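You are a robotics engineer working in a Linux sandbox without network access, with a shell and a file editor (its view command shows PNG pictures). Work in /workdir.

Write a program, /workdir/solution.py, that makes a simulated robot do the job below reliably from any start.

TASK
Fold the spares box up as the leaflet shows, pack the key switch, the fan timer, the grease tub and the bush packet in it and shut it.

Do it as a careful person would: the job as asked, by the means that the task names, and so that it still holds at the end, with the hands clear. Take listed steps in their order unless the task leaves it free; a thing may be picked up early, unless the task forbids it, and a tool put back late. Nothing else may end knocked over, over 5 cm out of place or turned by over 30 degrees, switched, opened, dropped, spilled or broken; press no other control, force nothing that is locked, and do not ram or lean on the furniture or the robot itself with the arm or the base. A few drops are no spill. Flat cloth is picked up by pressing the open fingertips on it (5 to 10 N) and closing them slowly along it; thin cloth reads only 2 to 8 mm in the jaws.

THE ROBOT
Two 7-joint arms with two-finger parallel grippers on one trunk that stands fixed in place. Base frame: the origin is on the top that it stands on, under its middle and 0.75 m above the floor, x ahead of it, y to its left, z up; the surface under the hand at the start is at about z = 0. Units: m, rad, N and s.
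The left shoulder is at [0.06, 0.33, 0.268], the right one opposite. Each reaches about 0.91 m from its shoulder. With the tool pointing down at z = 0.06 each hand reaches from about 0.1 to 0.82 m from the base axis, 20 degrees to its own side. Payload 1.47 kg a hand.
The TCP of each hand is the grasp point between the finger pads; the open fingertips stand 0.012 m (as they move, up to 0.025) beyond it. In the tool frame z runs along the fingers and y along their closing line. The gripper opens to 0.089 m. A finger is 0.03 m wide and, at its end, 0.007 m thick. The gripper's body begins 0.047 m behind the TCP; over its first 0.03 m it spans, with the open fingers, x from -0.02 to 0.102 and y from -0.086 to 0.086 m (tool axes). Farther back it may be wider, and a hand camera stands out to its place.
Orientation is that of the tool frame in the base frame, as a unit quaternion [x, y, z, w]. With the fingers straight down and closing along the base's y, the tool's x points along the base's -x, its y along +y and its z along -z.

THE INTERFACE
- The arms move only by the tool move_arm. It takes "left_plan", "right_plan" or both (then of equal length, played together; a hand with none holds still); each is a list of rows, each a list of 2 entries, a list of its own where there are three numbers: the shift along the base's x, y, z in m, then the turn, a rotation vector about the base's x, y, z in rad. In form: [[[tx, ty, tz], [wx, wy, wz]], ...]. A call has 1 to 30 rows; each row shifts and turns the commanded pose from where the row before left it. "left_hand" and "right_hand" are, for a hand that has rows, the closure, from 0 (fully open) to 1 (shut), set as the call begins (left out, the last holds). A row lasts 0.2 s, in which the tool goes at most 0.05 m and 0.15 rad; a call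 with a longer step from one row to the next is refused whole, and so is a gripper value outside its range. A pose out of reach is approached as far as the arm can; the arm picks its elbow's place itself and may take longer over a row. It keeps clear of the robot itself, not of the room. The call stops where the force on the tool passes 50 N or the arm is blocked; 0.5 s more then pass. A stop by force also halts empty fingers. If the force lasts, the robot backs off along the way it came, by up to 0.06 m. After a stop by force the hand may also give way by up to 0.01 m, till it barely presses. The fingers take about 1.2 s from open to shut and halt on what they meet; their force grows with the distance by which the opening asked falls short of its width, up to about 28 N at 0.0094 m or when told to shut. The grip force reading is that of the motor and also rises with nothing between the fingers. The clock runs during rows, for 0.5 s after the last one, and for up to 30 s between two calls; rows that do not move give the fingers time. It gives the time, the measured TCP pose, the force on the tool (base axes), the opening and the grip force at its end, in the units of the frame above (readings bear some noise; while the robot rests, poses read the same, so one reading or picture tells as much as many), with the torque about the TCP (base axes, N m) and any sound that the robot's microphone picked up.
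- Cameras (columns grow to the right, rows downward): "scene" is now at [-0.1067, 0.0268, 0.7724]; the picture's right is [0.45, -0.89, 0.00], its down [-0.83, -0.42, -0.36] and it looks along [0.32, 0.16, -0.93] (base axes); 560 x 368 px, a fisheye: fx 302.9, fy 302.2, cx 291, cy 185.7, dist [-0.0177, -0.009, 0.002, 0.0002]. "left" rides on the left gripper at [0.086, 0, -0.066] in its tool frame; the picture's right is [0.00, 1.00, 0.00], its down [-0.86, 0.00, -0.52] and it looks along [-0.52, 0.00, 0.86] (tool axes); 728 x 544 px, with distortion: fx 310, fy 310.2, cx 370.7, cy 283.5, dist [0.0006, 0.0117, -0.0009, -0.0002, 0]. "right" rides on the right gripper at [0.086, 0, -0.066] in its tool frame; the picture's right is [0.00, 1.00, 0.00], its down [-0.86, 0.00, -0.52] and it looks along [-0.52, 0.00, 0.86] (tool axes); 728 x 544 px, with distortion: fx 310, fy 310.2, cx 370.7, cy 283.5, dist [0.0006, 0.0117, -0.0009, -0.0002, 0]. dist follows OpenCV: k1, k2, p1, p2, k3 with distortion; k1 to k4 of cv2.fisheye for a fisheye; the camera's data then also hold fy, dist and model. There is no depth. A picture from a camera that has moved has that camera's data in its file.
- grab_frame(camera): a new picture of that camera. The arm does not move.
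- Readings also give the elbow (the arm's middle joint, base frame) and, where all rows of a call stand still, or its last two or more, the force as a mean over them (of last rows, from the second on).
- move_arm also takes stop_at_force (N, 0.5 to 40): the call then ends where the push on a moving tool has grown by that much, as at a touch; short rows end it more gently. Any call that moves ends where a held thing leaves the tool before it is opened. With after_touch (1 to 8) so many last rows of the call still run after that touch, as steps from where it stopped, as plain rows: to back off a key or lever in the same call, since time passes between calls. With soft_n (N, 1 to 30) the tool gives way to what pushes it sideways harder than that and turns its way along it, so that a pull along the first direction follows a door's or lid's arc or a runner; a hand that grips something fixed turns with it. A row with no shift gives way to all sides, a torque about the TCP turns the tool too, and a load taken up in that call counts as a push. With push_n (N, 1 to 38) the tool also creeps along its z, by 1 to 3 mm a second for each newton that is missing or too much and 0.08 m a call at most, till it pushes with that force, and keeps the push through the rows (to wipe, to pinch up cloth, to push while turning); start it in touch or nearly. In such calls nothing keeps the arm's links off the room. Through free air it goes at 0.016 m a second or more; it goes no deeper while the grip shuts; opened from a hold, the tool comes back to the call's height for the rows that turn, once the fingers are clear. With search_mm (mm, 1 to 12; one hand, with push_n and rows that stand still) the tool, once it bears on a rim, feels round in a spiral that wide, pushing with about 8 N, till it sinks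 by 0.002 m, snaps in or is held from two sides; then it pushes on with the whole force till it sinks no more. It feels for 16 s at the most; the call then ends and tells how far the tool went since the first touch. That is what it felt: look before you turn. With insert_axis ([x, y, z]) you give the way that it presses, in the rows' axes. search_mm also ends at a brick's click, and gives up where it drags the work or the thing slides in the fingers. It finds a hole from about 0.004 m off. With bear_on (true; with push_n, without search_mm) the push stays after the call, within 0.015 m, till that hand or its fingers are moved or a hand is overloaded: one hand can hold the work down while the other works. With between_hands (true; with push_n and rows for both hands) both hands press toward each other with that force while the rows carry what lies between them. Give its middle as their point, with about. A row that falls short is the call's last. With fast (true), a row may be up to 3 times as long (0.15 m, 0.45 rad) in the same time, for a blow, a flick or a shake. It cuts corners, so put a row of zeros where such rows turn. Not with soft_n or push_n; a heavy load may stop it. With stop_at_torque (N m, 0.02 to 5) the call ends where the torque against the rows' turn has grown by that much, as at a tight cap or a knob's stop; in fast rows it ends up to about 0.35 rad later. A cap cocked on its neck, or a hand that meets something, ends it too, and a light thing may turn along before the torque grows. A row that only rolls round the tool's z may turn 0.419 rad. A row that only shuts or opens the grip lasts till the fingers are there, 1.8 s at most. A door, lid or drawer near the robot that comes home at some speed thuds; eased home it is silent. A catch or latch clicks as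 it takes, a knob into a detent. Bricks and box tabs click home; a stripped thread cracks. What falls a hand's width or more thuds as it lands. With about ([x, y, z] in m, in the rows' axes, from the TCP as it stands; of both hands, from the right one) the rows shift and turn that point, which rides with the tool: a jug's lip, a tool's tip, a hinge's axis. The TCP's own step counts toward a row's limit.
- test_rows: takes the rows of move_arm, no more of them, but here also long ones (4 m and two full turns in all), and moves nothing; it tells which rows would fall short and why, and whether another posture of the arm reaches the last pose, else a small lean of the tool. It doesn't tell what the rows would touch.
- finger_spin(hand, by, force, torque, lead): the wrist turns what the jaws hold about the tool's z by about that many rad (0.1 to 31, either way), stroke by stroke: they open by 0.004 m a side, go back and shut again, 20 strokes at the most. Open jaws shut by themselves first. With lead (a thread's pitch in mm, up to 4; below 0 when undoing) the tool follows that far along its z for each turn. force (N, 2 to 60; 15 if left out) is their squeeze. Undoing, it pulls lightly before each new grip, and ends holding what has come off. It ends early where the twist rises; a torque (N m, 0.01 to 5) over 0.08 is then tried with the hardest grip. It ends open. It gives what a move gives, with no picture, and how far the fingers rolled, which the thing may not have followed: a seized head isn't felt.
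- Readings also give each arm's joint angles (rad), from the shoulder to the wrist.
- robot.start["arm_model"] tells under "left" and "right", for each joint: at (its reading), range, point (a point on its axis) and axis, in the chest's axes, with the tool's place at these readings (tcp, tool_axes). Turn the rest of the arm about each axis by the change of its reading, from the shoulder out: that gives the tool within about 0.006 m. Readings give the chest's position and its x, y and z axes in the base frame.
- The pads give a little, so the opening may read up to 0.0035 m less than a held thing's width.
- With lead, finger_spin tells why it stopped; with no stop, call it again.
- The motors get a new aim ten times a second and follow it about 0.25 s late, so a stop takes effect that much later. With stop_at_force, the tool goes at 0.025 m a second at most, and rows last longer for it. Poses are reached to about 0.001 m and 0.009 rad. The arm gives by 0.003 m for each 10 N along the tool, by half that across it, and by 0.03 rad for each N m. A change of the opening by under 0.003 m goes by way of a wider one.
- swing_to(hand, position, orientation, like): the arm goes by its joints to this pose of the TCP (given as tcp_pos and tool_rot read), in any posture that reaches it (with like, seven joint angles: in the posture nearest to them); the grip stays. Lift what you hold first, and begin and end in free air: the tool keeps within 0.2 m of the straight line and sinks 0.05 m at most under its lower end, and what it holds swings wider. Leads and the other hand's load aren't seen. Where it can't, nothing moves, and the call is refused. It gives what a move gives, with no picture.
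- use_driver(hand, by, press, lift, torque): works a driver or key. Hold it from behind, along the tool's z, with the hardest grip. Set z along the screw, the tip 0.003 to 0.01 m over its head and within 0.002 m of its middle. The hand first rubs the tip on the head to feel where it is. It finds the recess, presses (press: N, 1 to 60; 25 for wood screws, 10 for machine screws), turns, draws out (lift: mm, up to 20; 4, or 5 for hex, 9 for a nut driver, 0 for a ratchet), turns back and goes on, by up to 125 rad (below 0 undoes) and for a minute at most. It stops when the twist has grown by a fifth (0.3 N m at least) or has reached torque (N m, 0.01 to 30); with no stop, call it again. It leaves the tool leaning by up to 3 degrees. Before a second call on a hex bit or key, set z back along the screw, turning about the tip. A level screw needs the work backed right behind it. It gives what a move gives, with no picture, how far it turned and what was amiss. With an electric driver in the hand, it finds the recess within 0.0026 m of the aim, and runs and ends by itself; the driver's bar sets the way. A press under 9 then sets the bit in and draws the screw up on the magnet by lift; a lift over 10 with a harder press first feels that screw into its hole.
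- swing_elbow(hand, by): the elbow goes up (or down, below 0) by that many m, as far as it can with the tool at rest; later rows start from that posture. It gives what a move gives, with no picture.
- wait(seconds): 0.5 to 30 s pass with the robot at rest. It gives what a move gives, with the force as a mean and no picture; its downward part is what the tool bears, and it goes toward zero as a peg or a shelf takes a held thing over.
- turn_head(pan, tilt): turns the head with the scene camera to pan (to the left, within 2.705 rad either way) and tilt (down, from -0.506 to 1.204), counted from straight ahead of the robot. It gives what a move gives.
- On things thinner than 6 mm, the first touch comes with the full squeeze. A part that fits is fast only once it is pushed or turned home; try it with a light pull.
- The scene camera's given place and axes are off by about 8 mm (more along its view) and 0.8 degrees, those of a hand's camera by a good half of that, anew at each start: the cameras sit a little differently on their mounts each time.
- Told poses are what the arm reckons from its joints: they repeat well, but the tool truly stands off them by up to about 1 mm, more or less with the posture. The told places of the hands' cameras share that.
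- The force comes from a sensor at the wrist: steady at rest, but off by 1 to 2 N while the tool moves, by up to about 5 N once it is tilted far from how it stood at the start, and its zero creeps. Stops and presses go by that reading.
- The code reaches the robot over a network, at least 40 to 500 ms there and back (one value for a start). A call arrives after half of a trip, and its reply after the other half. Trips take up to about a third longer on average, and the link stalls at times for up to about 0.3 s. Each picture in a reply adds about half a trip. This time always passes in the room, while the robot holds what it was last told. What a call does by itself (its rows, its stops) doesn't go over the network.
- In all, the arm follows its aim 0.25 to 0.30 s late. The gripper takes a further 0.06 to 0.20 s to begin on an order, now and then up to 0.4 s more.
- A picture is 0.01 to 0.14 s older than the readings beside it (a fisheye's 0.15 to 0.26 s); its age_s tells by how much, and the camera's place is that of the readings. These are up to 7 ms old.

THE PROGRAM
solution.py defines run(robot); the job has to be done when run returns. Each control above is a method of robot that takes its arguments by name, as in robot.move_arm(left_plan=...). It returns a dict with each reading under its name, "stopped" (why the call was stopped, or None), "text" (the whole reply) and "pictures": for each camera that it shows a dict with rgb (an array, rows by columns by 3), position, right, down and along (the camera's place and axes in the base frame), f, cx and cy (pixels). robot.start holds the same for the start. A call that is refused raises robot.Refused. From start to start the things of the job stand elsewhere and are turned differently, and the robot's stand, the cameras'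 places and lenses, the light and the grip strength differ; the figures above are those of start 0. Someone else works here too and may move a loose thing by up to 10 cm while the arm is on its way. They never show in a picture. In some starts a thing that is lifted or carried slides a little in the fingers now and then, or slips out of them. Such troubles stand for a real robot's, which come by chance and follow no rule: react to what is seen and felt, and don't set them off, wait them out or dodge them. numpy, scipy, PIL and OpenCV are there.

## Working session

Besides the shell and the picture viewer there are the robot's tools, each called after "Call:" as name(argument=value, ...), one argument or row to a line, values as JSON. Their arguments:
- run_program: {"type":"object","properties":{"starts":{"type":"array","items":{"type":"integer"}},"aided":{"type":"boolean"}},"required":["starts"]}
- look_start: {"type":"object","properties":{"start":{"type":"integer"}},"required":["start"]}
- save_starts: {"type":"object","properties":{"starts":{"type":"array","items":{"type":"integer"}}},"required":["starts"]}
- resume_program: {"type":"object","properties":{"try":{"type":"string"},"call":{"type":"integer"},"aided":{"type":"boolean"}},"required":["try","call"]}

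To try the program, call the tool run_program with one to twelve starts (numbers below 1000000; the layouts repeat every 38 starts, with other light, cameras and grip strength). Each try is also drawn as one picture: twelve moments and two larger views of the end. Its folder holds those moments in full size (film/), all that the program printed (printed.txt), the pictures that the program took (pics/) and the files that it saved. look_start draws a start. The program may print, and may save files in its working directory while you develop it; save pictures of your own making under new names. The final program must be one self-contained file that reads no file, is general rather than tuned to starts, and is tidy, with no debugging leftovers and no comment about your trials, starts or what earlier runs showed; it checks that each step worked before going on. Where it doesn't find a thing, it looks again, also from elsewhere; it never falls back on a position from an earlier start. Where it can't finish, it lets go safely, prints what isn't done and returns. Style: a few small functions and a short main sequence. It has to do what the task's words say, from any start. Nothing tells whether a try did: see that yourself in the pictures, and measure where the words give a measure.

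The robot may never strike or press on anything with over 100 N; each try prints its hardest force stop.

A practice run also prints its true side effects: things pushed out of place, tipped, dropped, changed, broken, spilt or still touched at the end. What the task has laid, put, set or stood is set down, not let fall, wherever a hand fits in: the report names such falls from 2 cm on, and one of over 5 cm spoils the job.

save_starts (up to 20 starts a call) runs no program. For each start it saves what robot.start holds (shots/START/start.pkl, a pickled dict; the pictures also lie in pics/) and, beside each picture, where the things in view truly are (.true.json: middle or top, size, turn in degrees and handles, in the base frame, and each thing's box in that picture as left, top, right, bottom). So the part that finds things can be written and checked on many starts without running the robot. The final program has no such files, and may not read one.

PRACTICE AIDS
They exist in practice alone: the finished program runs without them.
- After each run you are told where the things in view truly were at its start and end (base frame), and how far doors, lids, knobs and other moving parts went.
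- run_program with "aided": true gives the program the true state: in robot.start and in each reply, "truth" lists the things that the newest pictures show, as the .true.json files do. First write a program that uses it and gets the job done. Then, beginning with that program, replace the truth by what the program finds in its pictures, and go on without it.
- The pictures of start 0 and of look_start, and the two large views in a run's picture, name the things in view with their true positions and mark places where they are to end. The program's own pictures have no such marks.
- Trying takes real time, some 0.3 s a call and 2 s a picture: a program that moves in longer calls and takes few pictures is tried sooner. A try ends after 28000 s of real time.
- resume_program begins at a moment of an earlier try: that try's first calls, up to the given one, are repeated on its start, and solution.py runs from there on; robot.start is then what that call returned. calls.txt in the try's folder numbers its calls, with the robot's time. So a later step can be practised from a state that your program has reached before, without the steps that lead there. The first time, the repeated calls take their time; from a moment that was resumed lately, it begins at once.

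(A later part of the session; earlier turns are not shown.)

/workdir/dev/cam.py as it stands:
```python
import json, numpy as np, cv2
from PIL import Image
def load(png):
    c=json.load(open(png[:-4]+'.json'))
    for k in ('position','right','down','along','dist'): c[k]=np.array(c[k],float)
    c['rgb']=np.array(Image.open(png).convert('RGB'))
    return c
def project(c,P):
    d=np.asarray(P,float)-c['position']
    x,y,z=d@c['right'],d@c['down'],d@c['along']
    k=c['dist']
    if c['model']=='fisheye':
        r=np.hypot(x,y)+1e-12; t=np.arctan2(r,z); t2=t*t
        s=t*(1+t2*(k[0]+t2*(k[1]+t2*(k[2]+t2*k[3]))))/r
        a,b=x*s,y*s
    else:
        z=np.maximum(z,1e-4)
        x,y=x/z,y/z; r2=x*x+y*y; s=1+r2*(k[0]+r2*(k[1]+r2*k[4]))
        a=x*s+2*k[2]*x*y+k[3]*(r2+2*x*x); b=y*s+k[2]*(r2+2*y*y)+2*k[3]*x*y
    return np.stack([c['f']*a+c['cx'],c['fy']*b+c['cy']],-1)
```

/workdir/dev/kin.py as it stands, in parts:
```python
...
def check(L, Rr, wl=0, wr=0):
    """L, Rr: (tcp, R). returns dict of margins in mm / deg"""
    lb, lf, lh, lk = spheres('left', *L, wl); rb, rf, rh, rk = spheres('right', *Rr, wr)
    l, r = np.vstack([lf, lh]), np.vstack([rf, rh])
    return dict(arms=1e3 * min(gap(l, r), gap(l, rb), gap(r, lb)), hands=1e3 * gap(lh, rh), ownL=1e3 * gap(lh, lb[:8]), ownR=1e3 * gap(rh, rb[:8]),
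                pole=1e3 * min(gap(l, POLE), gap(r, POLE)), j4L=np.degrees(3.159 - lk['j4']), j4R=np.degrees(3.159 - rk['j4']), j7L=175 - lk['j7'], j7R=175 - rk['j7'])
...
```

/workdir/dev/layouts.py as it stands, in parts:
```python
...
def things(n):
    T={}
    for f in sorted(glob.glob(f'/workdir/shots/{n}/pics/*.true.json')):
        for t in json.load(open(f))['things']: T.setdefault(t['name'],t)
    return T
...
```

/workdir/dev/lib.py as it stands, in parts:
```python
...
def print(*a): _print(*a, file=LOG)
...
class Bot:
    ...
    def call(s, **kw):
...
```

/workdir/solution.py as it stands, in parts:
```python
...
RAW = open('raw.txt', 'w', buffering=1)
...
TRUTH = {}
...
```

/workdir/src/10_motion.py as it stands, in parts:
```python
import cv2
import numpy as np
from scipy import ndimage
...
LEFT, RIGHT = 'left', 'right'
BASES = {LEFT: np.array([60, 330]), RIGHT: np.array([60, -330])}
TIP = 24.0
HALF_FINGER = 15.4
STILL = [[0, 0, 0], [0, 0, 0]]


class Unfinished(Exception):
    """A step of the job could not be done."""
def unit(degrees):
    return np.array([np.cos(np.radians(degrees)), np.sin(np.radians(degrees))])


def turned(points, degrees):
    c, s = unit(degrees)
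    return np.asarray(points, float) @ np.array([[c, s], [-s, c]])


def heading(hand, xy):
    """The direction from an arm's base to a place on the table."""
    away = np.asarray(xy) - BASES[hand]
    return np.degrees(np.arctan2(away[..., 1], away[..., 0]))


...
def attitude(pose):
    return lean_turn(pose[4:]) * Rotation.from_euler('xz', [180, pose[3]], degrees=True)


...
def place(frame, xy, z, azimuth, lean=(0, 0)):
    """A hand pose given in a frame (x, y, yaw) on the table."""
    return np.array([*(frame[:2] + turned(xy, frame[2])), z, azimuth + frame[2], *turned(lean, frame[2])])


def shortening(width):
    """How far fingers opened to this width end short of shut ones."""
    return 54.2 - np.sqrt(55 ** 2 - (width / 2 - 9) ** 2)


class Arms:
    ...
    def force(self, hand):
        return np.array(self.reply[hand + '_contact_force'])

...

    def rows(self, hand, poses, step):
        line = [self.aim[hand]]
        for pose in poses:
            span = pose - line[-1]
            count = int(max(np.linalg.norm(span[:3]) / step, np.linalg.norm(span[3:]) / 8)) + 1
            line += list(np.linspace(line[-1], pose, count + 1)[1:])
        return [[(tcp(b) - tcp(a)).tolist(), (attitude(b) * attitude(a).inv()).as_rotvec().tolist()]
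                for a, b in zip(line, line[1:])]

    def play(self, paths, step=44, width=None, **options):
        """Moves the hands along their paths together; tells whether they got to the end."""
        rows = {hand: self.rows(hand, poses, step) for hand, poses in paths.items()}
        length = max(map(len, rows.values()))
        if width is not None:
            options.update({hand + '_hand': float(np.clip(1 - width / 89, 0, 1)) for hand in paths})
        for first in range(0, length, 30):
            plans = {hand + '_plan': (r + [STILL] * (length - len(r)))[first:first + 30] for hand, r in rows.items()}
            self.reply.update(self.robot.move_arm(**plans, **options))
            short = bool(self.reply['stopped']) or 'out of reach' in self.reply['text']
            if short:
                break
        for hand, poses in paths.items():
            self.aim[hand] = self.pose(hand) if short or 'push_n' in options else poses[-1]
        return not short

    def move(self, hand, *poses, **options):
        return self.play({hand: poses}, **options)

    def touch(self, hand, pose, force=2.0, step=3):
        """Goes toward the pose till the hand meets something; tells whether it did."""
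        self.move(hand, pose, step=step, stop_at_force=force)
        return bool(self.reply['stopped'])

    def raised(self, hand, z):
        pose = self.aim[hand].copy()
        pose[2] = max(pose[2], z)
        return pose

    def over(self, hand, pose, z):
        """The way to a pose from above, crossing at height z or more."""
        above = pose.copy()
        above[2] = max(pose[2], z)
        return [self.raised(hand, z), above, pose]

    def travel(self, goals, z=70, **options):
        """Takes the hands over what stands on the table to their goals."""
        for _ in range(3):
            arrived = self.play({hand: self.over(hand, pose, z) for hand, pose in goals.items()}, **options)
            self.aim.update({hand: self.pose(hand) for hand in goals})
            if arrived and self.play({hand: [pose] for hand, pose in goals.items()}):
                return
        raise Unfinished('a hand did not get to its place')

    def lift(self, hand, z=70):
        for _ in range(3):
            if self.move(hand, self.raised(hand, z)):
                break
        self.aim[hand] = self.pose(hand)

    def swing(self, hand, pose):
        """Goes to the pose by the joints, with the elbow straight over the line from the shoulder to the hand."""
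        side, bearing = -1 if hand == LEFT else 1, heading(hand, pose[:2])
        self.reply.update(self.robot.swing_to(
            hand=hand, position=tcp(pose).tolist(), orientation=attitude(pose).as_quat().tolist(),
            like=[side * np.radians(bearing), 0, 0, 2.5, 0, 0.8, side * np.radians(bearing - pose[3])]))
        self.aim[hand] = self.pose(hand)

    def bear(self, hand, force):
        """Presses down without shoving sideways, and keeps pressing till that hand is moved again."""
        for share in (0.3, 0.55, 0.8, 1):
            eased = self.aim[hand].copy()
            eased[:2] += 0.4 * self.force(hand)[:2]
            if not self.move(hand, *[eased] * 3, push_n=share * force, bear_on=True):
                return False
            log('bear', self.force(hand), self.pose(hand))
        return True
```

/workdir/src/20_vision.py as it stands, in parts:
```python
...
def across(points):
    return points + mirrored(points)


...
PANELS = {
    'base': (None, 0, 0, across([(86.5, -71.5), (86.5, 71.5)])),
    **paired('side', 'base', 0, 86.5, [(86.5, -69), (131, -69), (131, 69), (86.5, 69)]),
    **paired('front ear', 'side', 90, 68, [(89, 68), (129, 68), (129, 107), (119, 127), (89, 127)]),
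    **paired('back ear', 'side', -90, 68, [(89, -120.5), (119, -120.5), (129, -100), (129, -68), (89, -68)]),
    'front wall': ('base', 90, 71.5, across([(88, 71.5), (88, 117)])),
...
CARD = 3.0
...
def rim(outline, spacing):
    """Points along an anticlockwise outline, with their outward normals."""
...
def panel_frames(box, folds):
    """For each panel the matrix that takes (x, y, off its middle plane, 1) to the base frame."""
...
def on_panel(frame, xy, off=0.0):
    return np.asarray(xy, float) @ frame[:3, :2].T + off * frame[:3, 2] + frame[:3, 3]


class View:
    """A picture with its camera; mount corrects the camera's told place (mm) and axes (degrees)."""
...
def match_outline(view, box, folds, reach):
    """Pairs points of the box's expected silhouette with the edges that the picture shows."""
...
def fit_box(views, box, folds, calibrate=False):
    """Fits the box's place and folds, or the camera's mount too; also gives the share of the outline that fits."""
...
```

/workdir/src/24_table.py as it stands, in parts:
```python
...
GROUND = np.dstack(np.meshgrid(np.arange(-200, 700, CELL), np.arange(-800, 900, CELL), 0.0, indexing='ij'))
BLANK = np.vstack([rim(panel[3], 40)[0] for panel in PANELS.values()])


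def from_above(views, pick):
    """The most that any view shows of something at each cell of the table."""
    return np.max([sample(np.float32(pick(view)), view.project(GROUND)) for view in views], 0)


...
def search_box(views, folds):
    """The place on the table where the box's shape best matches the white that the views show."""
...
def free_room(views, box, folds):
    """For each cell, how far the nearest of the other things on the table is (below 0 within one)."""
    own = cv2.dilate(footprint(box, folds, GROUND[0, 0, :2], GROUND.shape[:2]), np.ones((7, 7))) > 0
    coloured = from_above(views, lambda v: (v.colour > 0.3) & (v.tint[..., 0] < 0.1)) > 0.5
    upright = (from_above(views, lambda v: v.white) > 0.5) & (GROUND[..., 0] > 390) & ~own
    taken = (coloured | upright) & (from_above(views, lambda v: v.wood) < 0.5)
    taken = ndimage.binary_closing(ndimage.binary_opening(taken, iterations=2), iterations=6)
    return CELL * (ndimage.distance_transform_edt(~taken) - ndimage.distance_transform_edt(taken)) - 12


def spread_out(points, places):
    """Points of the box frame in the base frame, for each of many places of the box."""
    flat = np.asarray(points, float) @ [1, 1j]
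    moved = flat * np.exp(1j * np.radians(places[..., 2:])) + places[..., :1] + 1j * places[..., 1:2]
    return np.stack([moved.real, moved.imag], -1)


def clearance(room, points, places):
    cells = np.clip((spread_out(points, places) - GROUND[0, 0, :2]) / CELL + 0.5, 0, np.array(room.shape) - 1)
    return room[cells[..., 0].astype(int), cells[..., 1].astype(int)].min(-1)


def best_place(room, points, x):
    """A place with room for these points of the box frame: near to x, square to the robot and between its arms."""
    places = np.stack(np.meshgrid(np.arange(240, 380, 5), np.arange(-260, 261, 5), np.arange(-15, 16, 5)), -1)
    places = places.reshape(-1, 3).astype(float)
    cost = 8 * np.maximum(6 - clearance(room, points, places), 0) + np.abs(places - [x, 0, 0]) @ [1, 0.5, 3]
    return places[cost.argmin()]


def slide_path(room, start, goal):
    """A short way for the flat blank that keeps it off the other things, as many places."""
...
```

```bash
cd /workdir; cp -r src /tmp/src_old; python3 - <<'E'
s=open('src/10_motion.py').read()
s=s.replace("import cv2\n","import itertools\n\nimport cv2\n")
s=s.replace("BASES = {","OTHER = {LEFT: RIGHT, RIGHT: LEFT}\nBASES = {")
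s=s.replace("""            count = int(max(np.linalg.norm(span[:3]) / step, np.linalg.norm(span[3:]) / 8)) + 1
""","""            most = turn if np.delete(span, 3).any() else 22
            count = int(max(np.linalg.norm(span[:3]) / step, np.linalg.norm(span[3:]) / most)) + 1
""").replace("def rows(self, hand, poses, step):","def rows(self, hand, poses, step, turn):").replace("def play(self, paths, step=44, width=None, **options):","def play(self, paths, step=44, turn=8, width=None, **options):").replace("self.rows(hand, poses, step)","self.rows(hand, poses, step, turn)")
a=s.index("    def over("); b=s.index("    def travel(")
s=s[:a]+'''    def over(self, hand, pose, z):
        """The way to a pose from above, crossing at height z or more; the hand spins where it is highest."""
        start, above = self.raised(hand, z), pose.copy()
        above[2] = max(pose[2], z)
        spun = (start if start[2] >= above[2] else above).copy()
        spun[3] = above[3] if start[2] >= above[2] else start[3]
        return [start, spun, above, pose]

'''+s[b:]
open('src/10_motion.py','w').write(s)
s=open('src/24_table.py').read()
s=s.replace("(v.colour > 0.3) & (v.tint[..., 0] < 0.1)","(v.colour > 0.3) & (v.wood < 0.1)").replace("(from_above(views, lambda v: v.wood) < 0.5)","(from_above(views, lambda v: v.wood) < 0.95)")
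s=s.replace("def best_place(room, points, x):","def best_place(room, points, wish):").replace("near to x, square to the robot and between its arms","as near to the wished one as may be")
s=s.replace("np.abs(places - [x, 0, 0]) @ [1, 0.5, 3]","np.abs(places - [*wish, 0]) @ [1, 0.5, 3]")
open('src/24_table.py','w').write(s)
s=open('src/20_vision.py').read()
s+='''

def likeliest_folds(views, box, folds, ranges):
    """The folds that suit the views best, with some of them tried over a range of angles."""
    def merit(trial):
        matches = [match for view in views for match in match_outline(view, box, trial, 4).values()]
        return sum(np.sum(shown * (2 * found - 1)) for _, shown, found, _, _ in matches)

    trials = [{**folds, **dict(zip(ranges, angles))} for angles in itertools.product(*ranges.values())]
    merits = np.array([merit(trial) for trial in trials])
    log('scan', list(ranges), merit(folds), merits if len(merits) < 20 else merits.max())
    return trials[merits.argmax()] if merits.max() > merit(folds) + 10 else folds
'''
open('src/20_vision.py','w').write(s)
E
cat > src/28_bench.py <<'E'


class Bench:
    """What the robot knows: the box's place and folds, the free room, and how its cameras sit."""

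    def __init__(self, arms):
        self.arms, self.box, self.folds, self.room = arms, None, {}, None
        self.mounts = {camera: np.zeros(6) for camera in (LEFT, RIGHT, 'scene')}

    def view(self, camera):
        return View(self.arms.robot.grab_frame(camera=camera)['pictures'][camera], self.mounts[camera])

    def pose(self, xy, z, azimuth, lean=(0, 0)):
        return place(self.box, xy, z, azimuth, lean)

    def leaning(self, hand, spots, lean=(0, 0), toward=None):
        """Adds to the lean till the wrist is far enough from its own base at these spots of the box frame."""
        away = np.array(spots) - turned(BASES[hand] - self.box[:2], -self.box[2])
        toward = away.mean(0) if toward is None else np.array(toward) * np.sign(away.mean(0) @ toward)
        leans = lean + np.arange(28)[:, None] * toward / np.linalg.norm(toward)
        wrists = away + WRIST * np.sin(np.radians(leans))[:, None]
        return leans[np.minimum(np.linalg.norm(wrists, axis=2).min(1), NEAREST).argmax()]

    def survey(self):
        """Looks over the whole table from several places."""
        arms, views = self.arms, []
        arms.play({hand: [arms.raised(hand, HIGH), np.array([min(pose[0], 320), pose[1], HIGH, *pose[3:]])]
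                   for hand, pose in arms.aim.items()}, width=0)
        arms.reply.update(arms.robot.turn_head(pan=0.0, tilt=1.2))
        for x, y, azimuth in ((280, 260, -150), (330, 340, 0), (300, 120, 0)):
            arms.hover({RIGHT: np.array([x, -y, HIGH, -azimuth, 0, 0]), LEFT: np.array([x, y, HIGH, azimuth, 0, 0])},
                       by_joints=not views)
            views += [self.view(camera) for camera in (LEFT, RIGHT, 'scene')[:2 + (y > 300)]]
        self.box = search_box(views, self.folds)
        self.room = free_room([view for view in views if view.camera['model'] != 'fisheye'], self.box, self.folds)
        log('survey', self.box, true_box())

    def update(self, views, ranges=None):
        """Takes the box's place and folds from the views; tells whether it could be made out."""
        for lost in (False, True):
            box, folds, quality = fit_box(views, search_box(views, self.folds) if lost else self.box, self.folds)
            if ranges:
                box, folds, quality = fit_box(views, box, likeliest_folds(views, box, folds, ranges))
            report(self, box, folds, quality)
            if quality > 0.55:
                self.box = box
                self.folds.update({name: folds[name] for name in ranges or ()})
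                return True
        return False

    def look(self, ranges=None):
        """Looks at the box with both hands from above; ranges name folds to measure and angles they may have."""
        for _ in range(3):
            self.arms.hover({LEFT: self.pose((0, 55), HIGH, 90), RIGHT: self.pose((0, -155), HIGH, -90)})
            if self.update([self.view(LEFT), self.view(RIGHT)], ranges):
                return
            self.survey()
        raise Unfinished('the box cannot be made out')

    def calibrate(self, hand):
        """Finds how the hand's camera sits from views of the flat blank from all round."""
        side, views = 1 if hand == LEFT else -1, []
        for azimuth in (90, -30, -150):
            self.arms.hover({OTHER[hand]: self.pose((20, -50 - 240 * side), HIGH, -90 * side),
                             hand: self.pose((10, -50 + 30 * side), 190, azimuth * side)})
            views.append(self.view(hand))
        box, _, quality = fit_box(views, self.box, {}, calibrate=True)
        log('calibrate', hand, views[0].mount * [1, 1, 1, 10, 10, 10], box, true_box(), 100 * quality)
        if quality > 0.6:
            self.box, self.mounts[hand] = box, views[0].mount
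        return quality > 0.6
E
python3 - <<'E'
s=open('/workdir/src/10_motion.py').read()
s=s.replace("HALF_FINGER = 15.4\n","HALF_FINGER = 15.4\nWRIST = 271.0\nNEAREST = 192.0\nHIGH = 225.0\n")
s=s.replace('''    def bear(self''','''    def hover(self, goals, by_joints=False):
        """Takes the hands, shut, to places high over the table, and sets their elbows straight there."""
        if not by_joints:
            self.travel(goals, z=110, width=0)
        for hand, pose in goals.items():
            if by_joints or abs(self.reply[hand + '_joint angles'][2]) > 0.3:
                self.swing(hand, pose)

    def bear(self''')
open('/workdir/src/10_motion.py','w').write(s)
E
cat > src/30_ops.py <<'E'


def distance(points, point):
    return np.linalg.norm(points - point, axis=-1)


def best_grip(path):
    """The hand, the spot on the blank and the azimuth that can follow the most of the path, and how much."""
    options = []
    for hand, y, azimuth in itertools.product((LEFT, RIGHT), (0, -95, 100, -180), range(-360, 360, 30)):
        tip, facing = spread_out([(0, y)], path)[:, 0], azimuth + path[:, 2]
        camera = tip + 100 * unit(facing).T
        margin = np.minimum.accumulate(np.min([
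            distance(tip, BASES[hand]) - NEAREST, 620 - distance(tip, BASES[hand]), 360 - tip[:, 0],
            distance(tip, BASES[OTHER[hand]]) - 190, distance(camera, BASES[OTHER[hand]]) - 170,
            distance(tip, 0) - 130, distance(camera, 0) - 110, 410 - camera[:, 0],
            140 - np.abs(facing - heading(hand, tip)), 170 - np.abs(facing - (-45 if hand == LEFT else 45))], 0))
        count = int(np.sum(margin > 0))
        options.append((count, min(margin[max(count - 1, 0)], 40) - abs(y + 50) / 10, hand, (0, y), azimuth))
    count, _, hand, spot, azimuth = max(options)
    return hand, spot, azimuth, count


def slide(arms, hand, path, spot, azimuth):
    """Presses the open fingertips on the flat blank and slides it along the path."""
    z = CARD - shortening(80)
    arms.travel({hand: place(path[0], spot, z + 8, azimuth)}, width=80)
    if arms.touch(hand, place(path[0], spot, z - 6, azimuth)):
        z = arms.pose(hand)[2]
        for _ in range(3):
            z -= np.clip(0.3 * (7 - arms.force(hand)[2]), -2, 2)
            arms.move(hand, place(path[0], spot, z, azimuth))
        log('press', z, arms.force(hand))
        arms.move(hand, *[place(box, spot, z, azimuth) for box in path], step=4, turn=4)
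        log('slid', arms.force(hand))
    arms.lift(hand, 200)


def near(box, goal, mm, degrees):
    return distance(box[:2], goal[:2]) < mm and abs(box[2] - goal[2]) < degrees


def bring_blank(bench):
    """Slides the blank to where there is room to fold it, with its lid to the right."""
    arms, goal = bench.arms, best_place(bench.room, FLAT_ROOM, (305, 0))
    for _ in range(8):
        bench.box[2] = (bench.box[2] + 180) % 360 - 180
        if near(bench.box, goal, 8, 3):
            return
        path = slide_path(bench.room, bench.box, goal)
        hand, spot, azimuth, count = best_grip(path)
        log('slide', goal, hand, spot, azimuth, count, clearance(bench.room, BLANK, path).min())
        if count < 2:
            break
        aside = np.array([300, 420 if hand == RIGHT else -420, HIGH, 0, 0, 0])
        arms.hover({OTHER[hand]: aside, hand: place(path[0], spot, 200, azimuth)})
        seen = bench.update([bench.view(hand)])
        if seen and near(bench.box, path[0], 25, 6):
            path += np.linspace(bench.box - path[0], 0, len(path))
            slide(arms, hand, path[:count], spot, azimuth)
            bench.box = path[count - 1]
            seen = bench.update([bench.view(hand)])
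        if not seen:
            bench.survey()
    raise Unfinished('the blank could not be slid to a free place')


def prepare(bench):
    bench.survey()
    for _ in range(3):
        bring_blank(bench)
        if bench.calibrate(RIGHT) and bench.calibrate(LEFT):
            bring_blank(bench)
            return bench.look()
        bench.survey()
    raise Unfinished('the blank cannot be made out')


def hold(bench, hand, spot, azimuth, lean=(0, 0), force=34, z=CARD):
    """Pins the box down with the shut fingers."""
    lean = bench.leaning(hand, [spot], lean)
    bench.arms.travel({hand: bench.pose(spot, z + 3 + np.hypot(*lean) / 4, azimuth, lean)}, width=0)
    bench.arms.bear(hand, force)


def crease(bench, hand, name, along, azimuth, preload, angle, length=None):
    """Lifts a flap by its edge with the side of the shut fingers, folds it over to the angle and holds it there."""
    arms, (_, outward, root, outline) = bench.arms, PANELS[name]
    length = length or max(outline @ unit(outward)) - root
    out, hinge = unit(outward), np.abs(unit(outward + 90))
    lean = bench.leaning(hand, [along * hinge + (root + r) * out for r in (-10, 20, length + 20)], toward=hinge)
    start = bench.folds.get(name, 0)

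    def at(r, z):
        return bench.pose(along * hinge + (r + HALF_FINGER) * out, z, azimuth, lean)

    def reach():
        return turned(arms.pose(hand)[:2] - bench.box[:2], -bench.box[2]) @ out - HALF_FINGER

    def behind(a):
        c, s = unit(a)
        return at(root + (length - 9) * c + 1.5 * s, table + 1 + (length - 9) * s - 1.5 * c)

    edge = root + length * unit(start)[0]
    arms.travel({hand: at(edge + 6, 7)}, width=0)
    if not arms.touch(hand, at(edge + 6, -6)):
        return
    table = arms.pose(hand)[2]
    arms.move(hand, at(edge + 6, table + 0.2))
    if start < 55:
        if not arms.touch(hand, at(edge - 10, table + 0.2), step=2):
            return
        root, edge = root + reach() - edge, reach()
        arms.move(hand, *[at(edge + 1, table - 1.5)] * 2, at(edge - 4, table - 2.2), step=2.5)
        squeeze = np.clip(4 * preload / max(arms.force(hand)[:2] @ unit(outward + bench.box[2]), 1), 3, 11)
        log('edge', table, root - PANELS[name][2], arms.force(hand), squeeze, lean)
        arc = [(length - squeeze) * unit(a) - [0, length * unit(start)[1]] for a in np.arange(start + 3, 65, 3)]
        arms.move(hand, at(edge - squeeze, table - 2.5), *[at(root + r, table - 1 + z) for r, z in arc], step=6)
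        log('lifted', arms.force(hand))
    arms.move(hand, *[behind(a) for a in np.arange(max(start, 72), angle, 8)], behind(angle), step=10)
    if angle > 100:
        asked = angle
        for _ in range(4):
            held = np.degrees(np.arctan2(arms.pose(hand)[2] - table - 1, reach() - root)) + 2.5
            asked += np.clip(angle - held, -6, 6)
            arms.move(hand, *[behind(asked)] * 5)
        log('held', held, asked, arms.force(hand))
        arms.move(hand, *[behind(a) for a in np.linspace(angle, 90, 5)], at(root + length / 2, length), step=12)


def fold_side(bench, name, effort):
    own, s = (RIGHT, 1) if bench.box[1] < 40 else (LEFT, -1)
    if name == 'far side':
        hold(bench, own, (-45, -45 * s), -45 * s)
        crease(bench, OTHER[own], name, 45 * s, -180 * s, 9.5 + effort, 151 + effort)
    else:
        hold(bench, OTHER[own], (35, 50 * s), 70 * s, (15, 3 * s))
        crease(bench, own, name, 40 * s, 180 * s, 9.5 + effort, 151 + effort)
    bench.folds.update({name.replace('side', ear): -9 for ear in ('front ear', 'back ear')})


def fold_ear(bench, name, effort):
    """Sweeps an ear in, well past square, while the other hand pins the base."""
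    arms, sx, sy = bench.arms, 1 if 'far' in name else -1, 1 if 'front' in name else -1
    hand, azimuth = LEFT if sy > 0 else RIGHT, 70 * sy

    def spot(a, gap=0.0):
        along, normal = unit(a)[::-1] * [-sx, sy], unit(a) * [sx, sy]
        bulk = np.abs(turned(normal, -azimuth)) @ [HALF_FINGER, 6]
        return np.array([86.5 * sx, 68 * sy]) + 34 * along + (bulk + 1.5 + gap) * normal

    angle = 140 + 2 * effort
    spots = [spot(-18, 8), *map(spot, np.linspace(-10, angle, 14))]
    lean = bench.leaning(hand, spots, (0, 6 * sy))
    poses = [bench.pose(xy - 12 * np.tan(np.radians(lean)), 23, azimuth, lean) for xy in spots]
    hold(bench, OTHER[hand], (-25 * sx, -45 * sy), 0, (0, -16 * sy), force=20)
    arms.travel({hand: poses[0]}, width=0)
    arms.move(hand, *poses, *poses[-1:] * 14, step=10)
    log('ear', arms.force(hand), lean)
    arms.move(hand, *poses[-1:-5:-1], step=10)


def roll_front(bench, name, effort):
    """Raises the front wall, rolls the inner wall over the ears, pinches it home and presses its tabs in."""
    arms = bench.arms

    def at(y, z, azimuth=0):
        return bench.pose((0, y), z, azimuth)

    hold(bench, RIGHT, (0, -56), 0, (0, -22), force=28)
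    if bench.folds.get('front wall', 0) < 25:
        crease(bench, LEFT, 'front wall', 0, 90, 6.5 + effort, 90, length=95.5)
    else:
        arms.travel({LEFT: at(150, 25, 90)}, z=110, width=0)
        arms.move(LEFT, at(92, 30, 90), at(90, 84, 90), step=8)
    arms.move(LEFT, *[at(y, z, 90) for y, z in ((88, 84), (72, 82), (59, 73), (45, 62), (47, 55))], step=6)
    log('rolled', arms.force(LEFT))
    arms.touch(LEFT, at(52, 42, 90), force=7)
    log('topped', arms.force(LEFT), arms.pose(LEFT)[2])
    arms.move(LEFT, at(45, 49, 90), at(36, 49), step=6)
    for inner, z, width in ((36, 49, 14), (36, 49, 28), (35, 49, 43), (35, 41, 43), (38, 32, 38), (43, 24, 33),
                            (48, 18, 28)):
        arms.move(LEFT, *[at(inner + width / 2, z - shortening(width))] * 2, width=width, step=6)
        log('jaws', inner, z, arms.force(LEFT))
    arms.move(LEFT, at(61, 12), at(60, 6), step=4)
    for width in (0, 0, 0, 5, 8.5, 12, 36):
        arms.move(LEFT, *[at(68, 6)] * 3, width=width)
        log('pinch', width, arms.width(LEFT), arms.force(LEFT))
    arms.lift(LEFT)
    arms.travel({LEFT: at(66, 56, 90)}, width=0)
    arms.touch(LEFT, at(66, 25, 90), force=25)
    log('seated', arms.force(LEFT), arms.pose(LEFT)[2])
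    bench.folds.update({part: 90 for part in PANELS if 'front ear' in part or part in ('wall top', 'inner wall')})
    bench.folds.update({'far side': 89, 'near side': 89})


def make_room(bench, points, wish):
    """Draws the box by its front wall to a place with room for these points of its frame."""
    arms, goal = bench.arms, best_place(bench.room, points, wish)
    for _ in range(3):
        if near(bench.box, goal, 12, 6):
            return
        log('carry', goal, clearance(bench.room, points, goal))
        grip, end = bench.pose((0, 68), 20, 0), place(goal, (0, 68), 20, 0)
        arms.travel({RIGHT: bench.pose((0, -200), HIGH, -90), LEFT: grip}, width=40)
        arms.move(LEFT, *[grip] * 4, width=0)
        log('gripped', arms.width(LEFT))
        if 6 < arms.width(LEFT) < 14:
            arms.move(LEFT, end, step=15, turn=4)
            bench.box = goal
        arms.move(LEFT, *[arms.aim[LEFT]] * 3, width=40)
        arms.lift(LEFT)
        bench.look()


def fold_wing(bench, name, effort):
    if name == 'far wing':
        make_room(bench, FAR_WING_ROOM, (305, 110))
        hold(bench, RIGHT, (-30, -220), -45, (0, -18))
        crease(bench, LEFT, name, -165, -180, 9.5 + effort, 155 + effort)
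    else:
        make_room(bench, NEAR_WING_ROOM, (350, 110))
        hold(bench, LEFT, (35, -150), 70, (15, 3))
        crease(bench, RIGHT, name, -165, 180, 9.5 + effort, 155 + effort)


def fold_tuck(bench, name, effort):
    make_room(bench, NEAR_WING_ROOM, (350, 110))
    hold(bench, LEFT, (20, -175), 0, (0, 22))
    crease(bench, RIGHT, name, -25, -90, 11.5 + effort, 140 + effort)


def on_lid(wall, lid, r, off):
    """The y and z of a point r along the lid and off its middle plane, with the two folds at these angles."""
    frame = panel_frames([0, 0, 0], {'back wall': wall, 'lid': lid})['lid']
    return on_panel(frame, (0, -117 - r), off)[1:]


def lift_lid(bench, name, effort):
    """Pulls the lid up by its tuck, so that it stays high enough for a finger to get under it."""
    arms, wall, lid = bench.arms, bench.folds.get('back wall', 0), bench.folds.get('lid', 0)

    def grip(a):
        y, z = on_lid(wall + a, lid, 134, 17)
        return bench.pose((-20, y), z, 0, (0, wall + lid + 0.8 * a - 8))

    top = 60 + 2 * effort - wall - lid
    hold(bench, LEFT, (0, 5), 0, (0, 22), force=25)
    arms.travel({RIGHT: grip(0)}, z=110, width=40)
    arms.move(RIGHT, *[grip(0)] * 4, width=0)
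    log('tuck pinch', arms.width(RIGHT))
    arms.move(RIGHT, *map(grip, np.linspace(0, top, 13)), *[grip(top)] * 15, step=12)
    log('lid up', arms.force(RIGHT))
    arms.move(RIGHT, *map(grip, np.linspace(top, top - 28, 7)), step=12)
    arms.move(RIGHT, *[arms.aim[RIGHT]] * 3, width=40)
    arms.move(RIGHT, arms.aim[RIGHT] + [*(50 * attitude(arms.aim[RIGHT]).apply([0, 0, -1])), 0, 0, 0])
    arms.lift(RIGHT, 170)
    bench.folds['lid'] = 15


def behind_lid(bench, wall, lid, r, lean, gap=0.0):
    """The right hand's pose with the fingertips' front corner on the lid's outer face."""
    y, z = on_lid(wall, lid, r, -CARD / 2 - gap) + HALF_FINGER * unit(lean) * [-1, 1]
    return bench.pose((-10, y), z, -90, (0, lean))


def push_upright(bench):
    """Gets the right fingers under the lid and pushes until the back wall stands."""
    arms, wall, lid = bench.arms, bench.folds['back wall'], bench.folds['lid']
    arms.travel({RIGHT: behind_lid(bench, wall, lid, 131, -40, 12) + [*turned((0, -45), bench.box[2]), 0, 0, 0, 0]},
                z=HIGH, width=0)
    arms.move(RIGHT, behind_lid(bench, wall, lid, 115, -40, 12), step=10)
    log('under', arms.force(RIGHT), arms.pose(RIGHT))
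    arms.move(RIGHT, *[behind_lid(bench, a, lid, 115, -40, 12) for a in np.arange(wall, 62 - 0.75 * lid, 6)],
              behind_lid(bench, 50, 20, 90, -40), behind_lid(bench, 58, 15, 50, -38), step=10)
    log('behind', arms.force(RIGHT))
    arms.move(RIGHT, behind_lid(bench, 75, 15, 50, -30), behind_lid(bench, 90, 22, 50, -20), step=8)
    log('upright', arms.force(RIGHT)); snap(arms, LEFT)


def raise_back(bench, name, effort):
    arms = bench.arms
    hold(bench, LEFT, (0, 20), 0, (0, 22), force=25)
    push_upright(bench)
    arms.move(RIGHT, *[arms.aim[RIGHT]] * 15, behind_lid(bench, 65, 15, 50, -35), behind_lid(bench, 40, 10, 60, -40),
              behind_lid(bench, 25, 5, 170, -30), step=12)
    arms.lift(RIGHT, HIGH)


def shut_lid(bench, name, effort):
    """Lowers the lid with one hand while the other steadies the box and then guides the tuck in."""
    arms = bench.arms

    def lower(*angles):
        arms.move(RIGHT, *[behind_lid(bench, 90, a, 50, -15) for a in angles], step=5)
        log('lower', angles[-1], arms.force(RIGHT), arms.force(LEFT)); snap(arms, LEFT)

    def guide(y, z):
        return bench.pose((30, y + HALF_FINGER), z, 90, (5, 5))

    hold(bench, LEFT, (30, 79), 90, (5, 12), force=14, z=49)
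    push_upright(bench)
    lower(35, 48, 58)
    arms.move(LEFT, arms.raised(LEFT, 55), guide(80, 54), step=5)
    lower(64)
    arms.move(LEFT, guide(60.5, 53), step=4)
    lower(72, 80)
    arms.move(LEFT, guide(110, 80))
    arms.touch(RIGHT, behind_lid(bench, 90, 105, 50, -15), force=12)
    log('pressed', arms.force(RIGHT), arms.pose(RIGHT)[2])
    arms.move(RIGHT, *[arms.aim[RIGHT]] * 10, arms.raised(RIGHT, 70), step=4)
    bench.folds['back wall'] = 88


def fold(bench, name, action, rest, least, others=()):
    """Does one fold, measures how it rests, and does it again, harder, while it falls short."""
    for effort in (0, 1.5, 3):
        mark(bench, name)
        action(bench, name, effort)
        bench.folds[name] = rest
        bench.look({part: range(1, 100, 8) for part in (name, *others)})
        if bench.folds[name] + sum(bench.folds[part] for part in others) >= least:
            return
    raise Unfinished(f'the {name} could not be folded')
E
python3 - <<'E'
s=open('/workdir/src/24_table.py').read()
s=s.replace('''BLANK = np.vstack([rim(panel[3], 40)[0] for panel in PANELS.values()])
''','''BLANK = np.vstack([rim(panel[3], 40)[0] for panel in PANELS.values()])
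FLAT_ROOM = np.vstack([BLANK, [(168, -45), (168, 45), (-168, -40), (-168, 40), (0, 204)]])
TRAY = np.vstack([rim(across([(88, -248), (88, 73)]), 25)[0], rim(PANELS['tuck'][3], 40)[0], [(0, 95), (-118, -150), (-118, -227)]])
FAR_WING_ROOM = np.vstack([TRAY, [(118, -150), (118, -227), (155, -165)]])
NEAR_WING_ROOM = np.vstack([TRAY, [(-155, -165), (-25, -325), (100, 0), (100, -175)]])
''').replace("TRAY","WALLED")
open('/workdir/src/24_table.py','w').write(s)
E
cat > src/90_main.py <<'E'


def fold_box(bench):
    for name in ('far side', 'near side'):
        fold(bench, name, fold_side, 87, 80)
    for name in ('near back ear', 'far back ear', 'far front ear', 'near front ear'):
        fold(bench, name, fold_ear, 82, 65)
    fold(bench, 'front wall', roll_front, 90, 78)
    fold(bench, 'far wing', fold_wing, 90, 80)
    fold(bench, 'tuck', fold_tuck, 82, 68)
    fold(bench, 'near wing', fold_wing, 90, 80)
    fold(bench, 'back wall', lift_lid, 12, 18, ['lid'])
    fold(bench, 'back wall', raise_back, 44, 40, ['lid'])


def run(robot):
    bench = Bench(Arms(robot))
    try:
        prepare(bench)
        fold_box(bench)
        fold(bench, 'lid', shut_lid, 91, 165, ['back wall'])
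    except Unfinished as trouble:
        print('Not done:', trouble)
E
cat > dev/shim.py <<'E'

# ---- development shim
import json, pickle, base64, zlib, traceback
np.set_printoptions(precision=1, suppress=True, linewidth=170)
LOG = open('log.txt', 'w', buffering=1); RAW = open('raw.txt', 'w', buffering=1)
CALLS = [0]; CLOCK = [0]; TRUTH = {}; FRESH = {}
def log(*a):
    print(f'[{CALLS[0]}]', *[np.round(x, 1) if isinstance(x, (float, np.floating, np.ndarray)) else x for x in a], file=LOG)
class Spy:
    def __init__(s, r, first=0): s.r = r; s.start = r.start; s.Refused = r.Refused; CALLS[0] = first; s.note(r.start)
    def note(s, r):
        CLOCK[0] = r.get('clock', CLOCK[0])
        for t in r.get('truth') or []: TRUTH[t['name'].replace('spares box ', '')] = t; FRESH[t['name'].replace('spares box ', '')] = CALLS[0]
    def __getattr__(s, name):
        def f(**kw):
            r = getattr(s.r, name)(**kw); CALLS[0] += 1; s.note(r)
            print(json.dumps(dict({k: v for k, v in r.items() if k not in ('pictures', 'text', 'arm_model')}, call=CALLS[0], name=name, opts={k: v for k, v in kw.items() if 'plan' not in k}), default=lambda o: o.tolist()), file=RAW)
            if name != 'grab_frame':
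                for l in r['text'].split('\n'):
                    if l and not l.startswith(('clock', 'left_', 'right_', 'chest', 'head', 'left joints', 'right joints')) and 'changed by as much as was asked' not in l and 'stops so far' not in l: log('  >', l[:200])
            return r
        return f
SHORT = {'left side': 'far side', 'right side': 'near side', 'left front ear': 'far front ear', 'right front ear': 'near front ear', 'left back ear': 'far back ear', 'right back ear': 'near back ear', 'front wall': 'front wall', 'wall top': 'wall top', 'inner wall': 'inner wall',
         'back wall': 'back wall', 'lid': 'lid', 'left lid wing': 'far wing', 'right lid wing': 'near wing', 'lid flap': 'tuck'}
def abbr(n): return ''.join(w[0] for w in n.split()).upper()
def true_folds(age=3): return {SHORT[n]: t['now'] for n, t in TRUTH.items() if n in SHORT and CALLS[0] - FRESH[n] <= age}
def snap(arms, cam):
    arms.robot.grab_frame(camera=cam)
    log('   snap', true_box(), *[f'{abbr(n)}={a:.0f}' for n, a in sorted(true_folds(0).items()) if abs(a) > 0.9 and n in ('back wall', 'lid', 'tuck', 'far wing', 'near wing', 'wall top')])
def true_box():
    t = TRUTH.get('spares box')
    return np.array([t['centre'][0] * 1000, t['centre'][1] * 1000, t['yaw'] % 360 - 180]) if t else np.zeros(3)
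def report(bench, box, folds, quality):
    T = true_folds(); err = box - true_box(); err[2] = (err[2] + 180) % 360 - 180
    log(f'  fit q={100 * quality:.0f}', box, 'err', err if TRUTH else '', *[f'{abbr(n)}={folds.get(n, 0):.0f}/{T[n]:.0f}' if n in T else f'{abbr(n)}={folds[n]:.0f}' for n in PANELS if folds.get(n) or abs(T.get(n, 0)) > 2])
def mark(bench, name):
    log('==', name, f't={CLOCK[0]:.0f}')
    state = dict(bench.__dict__, arms=None, room=np.clip(bench.room, -120, 120).astype(np.int8), aim=bench.arms.aim)
    open(f'state_{CALLS[0]}.txt', 'w').write(base64.b64encode(zlib.compress(pickle.dumps(state))).decode())
def restored(robot, call, text):
    bench = Bench(Arms(Spy(robot, call))); state = pickle.loads(zlib.decompress(base64.b64decode(text))); state.pop('aim')
    bench.__dict__.update(state, arms=bench.arms, room=state['room'].astype(float)); return bench
E
cat > dev/mk.sh <<'E'
#!/bin/bash
# mk.sh            : whole program with logging
# mk.sh eN TRY CALL: dev/eN.py defines go(bench); resumes from the state marked at CALL of TRY
cd /workdir; cat src/*.py dev/shim.py > solution.py
if [ -z "$1" ]; then printf '\n_run = run\ndef run(robot):\n    _run(Spy(robot))\n' >> solution.py
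else cat dev/$1.py >> solution.py; printf '\ndef run(robot):\n    go(restored(robot, %s, "%s"))\n' $3 "$(cat runs/$2/state_$3.txt)" >> solution.py; fi
python3 -c "import ast;ast.parse(open('solution.py').read())"
E
sed -i "s/        print('Not done:', trouble)/        log('NOT DONE', trouble)\n        print('Not done:', trouble)/" src/90_main.py; bash dev/mk.sh
cat > dev/dry.py <<'E'
"""Plays solution.py on a robot without physics or vision and reports the least kinematic margins per call."""
import sys, pickle, glob, numpy as np, os, traceback
sys.path.insert(0,'/workdir/dev'); import kin
from scipy.spatial.transform import Rotation as Rot
from layouts import things
from cam import load
LIM=dict(arms=18,hands=0,ownL=20,ownR=20,pole=5,j4L=-3,j4R=-3,j7L=3,j7R=3)
class Fake:
    class Refused(Exception): pass
    def __init__(s,n):
        s.start=pickle.load(open(f'/workdir/shots/{n}/start.pkl','rb')); s.T=things(n); s.st=dict(s.start); s.n=0; s.start['truth']=list(s.T.values()); s.seen=set()
    def pose(s,h): return np.array(s.st[h+'_tcp_pos']),Rot.from_quat(s.st[h+'_tool_rot']).as_matrix()
    def move_arm(s,**kw):
        s.n+=1; n=len(kw.get('left_plan') or kw.get('right_plan')); assert n<=30; w={}
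        stop='stop_at_force' in kw; s.st['clock']+=0.6+0.2*n
        for i in range(n):
            for h in ('left','right'):
                if h+'_plan' in kw:
                    d,r=map(np.array,kw[h+'_plan'][i]); p,R=s.pose(h); roll=np.linalg.norm(np.cross(r,R[:,2]))<0.01 and np.linalg.norm(d)<1e-4
                    assert np.linalg.norm(d)<=0.05 and np.linalg.norm(r)<=(0.419 if roll else 0.15),(d,r)
                    if stop: d=d*0.45
                    s.st[h+'_tcp_pos']=list(p+d); s.st[h+'_tool_rot']=list((Rot.from_rotvec(r)*Rot.from_matrix(R)).as_quat())
                    if h+'_hand' in kw: s.st[h+'_width']=max(0.089*(1-kw[h+'_hand']),0.009)
            if (i%2==0 or i==n-1) and s.n>1:
                m=kin.check(s.pose('left'),s.pose('right'),s.st['left_width'],s.st['right_width'])
                for k,v in m.items(): w[k]=min(w.get(k,1e9),v)
        bad={k:round(v) for k,v in w.items() if v<LIM[k]}
        where=[f.name+':'+str(f.lineno) for f in traceback.extract_stack() if f.filename.endswith('solution.py') and f.name not in ('run','fold','fold_box','f','play','move','travel','hover','touch')]
        if bad and (where[0],*bad) not in s.seen: s.seen.add((where[0],*bad)); print('  ',s.step,bad,*[np.round(s.pose(h)[0]*1e3) for h in ('left','right')],where[:2])
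        return dict(s.st,stopped='touch' if stop else None,text='',truth=[])
    def wait(s,**k): s.n+=1; return dict(s.st,text='')
    turn_head=wait
    def grab_frame(s,camera): return dict(s.st,text='')
    def swing_to(s,hand,position,orientation,like):
        s.st[hand+'_tcp_pos']=position; s.st[hand+'_tool_rot']=orientation; s.st[hand+'_joint angles']=like; s.st['clock']+=1.5; return dict(s.st,text='')
if __name__=='__main__':
    os.chdir('/tmp'); sys.path.insert(0,'/workdir'); import solution as S
    S.Arms.force=lambda s,h: np.array([0,0,7.]); S.Bench.view=lambda s,c: None; S.Bench.update=lambda s,v,r=None: True; S.fit_box=lambda v,b,f,calibrate: (b,f,1)
    class V: mount=np.zeros(6); camera={'model':'x'}
    S.Bench.view=lambda s,c: V
    for n in map(int,sys.argv[1:]):
        f=Fake(n); f.step='start'; S.mark=lambda b,name: (setattr(f,'step',name),f.places.append(tuple(b.box.round().astype(int).tolist())) if tuple(b.box.round()) not in f.places else 0); f.places=[]
        run=glob.glob('/workdir/runs/037_*'); d=[r for r in run if int(r.split('start')[1])%38==n]
        files=[x for x in sorted(glob.glob(d[0]+'/pics/*.png')) if '/000' not in x and 'scene' not in x] if d else [f'/workdir/shots/{n}/pics/000_{c}.png' for c in ('scene','left','right')]
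        S.TRUTH.clear(); S.Spy(f); views=[S.View(load(x),np.zeros(6)) for x in files]; S.search_box=lambda v,fo: S.true_box()
        if not hasattr(S,'fr'): S.fr=S.free_room
        S.free_room=lambda v,b,fo: S.fr(views,b,fo)
        print('layout',n); S.run(f); print('   calls',f.n,'clock',round(f.st['clock']),f.places)
E
time python3 dev/dry.py 1 2 22 31
```

```text
layout 1
   tuck {'arms': -13, 'hands': -13} [370.  29.  34.] [350.  40. 249.] ['fold_tuck:736', 'hold:589']
   tuck {'arms': 11} [370.  29.  34.] [350.  40. 249.] ['fold_tuck:736', 'hold:589']
   tuck {'arms': 11} [370.  29.  34.] [ 325. -111.   31.] ['fold_tuck:737', 'crease:612']
   near wing {'arms': -26} [391.  46.  33.] [350.  40. 249.] ['fold_wing:730', 'hold:589']
   near wing {'arms': -47} [391.  46.  33.] [211.  30.  31.] ['fold_wing:731', 'crease:612']
   back wall {'arms': -8} [350. 209.  34.] [330.  64. 184.] ['lift_lid:759']
   back wall {'arms': -8} [350. 209.  34.] [330. -12. 134.] ['lift_lid:761']
   calls 285 clock 547 [(305, 180, 0), (350, 195, 0)]
layout 2
   far side {'arms': -17} [ 457. -130.   31.] [ 260. -220.   30.] ['fold_side:642', 'crease:612']
   near side {'j7R': 2} [ 346. -124.   33.] [ 153. -135.   31.] ['fold_side:645', 'crease:612']
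   tuck {'arms': -13, 'hands': -13} [ 370. -211.   34.] [ 350. -200.  249.] ['fold_tuck:736', 'hold:589']
   tuck {'arms': 14} [ 370. -211.   34.] [ 350. -200.  249.] ['fold_tuck:736', 'hold:589']
   tuck {'arms': 14} [ 370. -211.   34.] [ 325. -351.   31.] ['fold_tuck:737', 'crease:612']
   near wing {'arms': -4} [ 391. -194.   33.] [ 350. -200.  249.] ['fold_wing:730', 'hold:589']
   near wing {'arms': -41, 'j4R': -3} [ 391. -194.   33.] [ 211. -210.   31.] ['fold_wing:731', 'crease:612']
   near wing {'j4R': -3} [ 391. -194.   33.] [ 211. -210.   31.] ['fold_wing:731', 'crease:612']
   calls 292 clock 557 [(305, -175, 0), (305, -70, 0), (350, -45, 0)]
layout 22
   far side {'arms': -17} [ 412. -105.   31.] [ 215. -195.   30.] ['fold_side:642', 'crease:612']
   far wing {'arms': 14} [ 348. -200.   39.] [ 239. -242.   33.] ['fold_wing:727', 'crease:627']
   tuck {'arms': -13, 'hands': -13} [ 345. -181.   34.] [ 325. -170.  249.] ['fold_tuck:736', 'hold:589']
   tuck {'arms': 14} [ 345. -181.   34.] [ 325. -170.  249.] ['fold_tuck:736', 'hold:589']
   tuck {'arms': 14} [ 345. -181.   34.] [ 300. -321.   31.] ['fold_tuck:737', 'crease:612']
   near wing {'arms': -5} [ 366. -164.   33.] [ 325. -170.  249.] ['fold_wing:730', 'hold:589']
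   near wing {'arms': -45} [ 366. -164.   33.] [ 186. -180.   31.] ['fold_wing:731', 'crease:612']
   calls 292 clock 557 [(260, -150, 0), (305, -25, -10), (325, -15, 0)]
layout 31
   far side {'arms': -17} [457.  -0.  31.] [260. -90.  30.] ['fold_side:642', 'crease:612']
   tuck {'arms': -13, 'hands': -13} [370. -86.  34.] [350. -75. 249.] ['fold_tuck:736', 'hold:589']
   tuck {'arms': 14} [370. -86.  34.] [350. -75. 249.] ['fold_tuck:736', 'hold:589']
   tuck {'arms': 14} [370. -86.  34.] [ 325. -226.   31.] ['fold_tuck:737', 'crease:612']
   near wing {'arms': -13} [391. -69.  33.] [350. -75. 249.] ['fold_wing:730', 'hold:589']
   near wing {'arms': -56} [391. -69.  33.] [211. -85.  31.] ['fold_wing:731', 'crease:612']
   back wall {'arms': 10} [350.  94.  34.] [330. -51. 184.] ['lift_lid:759']
   back wall {'arms': 10} [350.  94.  34.] [ 330. -127.  134.] ['lift_lid:761']
   calls 292 clock 556 [(305, -45, 0), (305, 65, 0), (350, 80, 0)]
real	0m31.108s
user	0m28.151s
sys	0m2.760s
```

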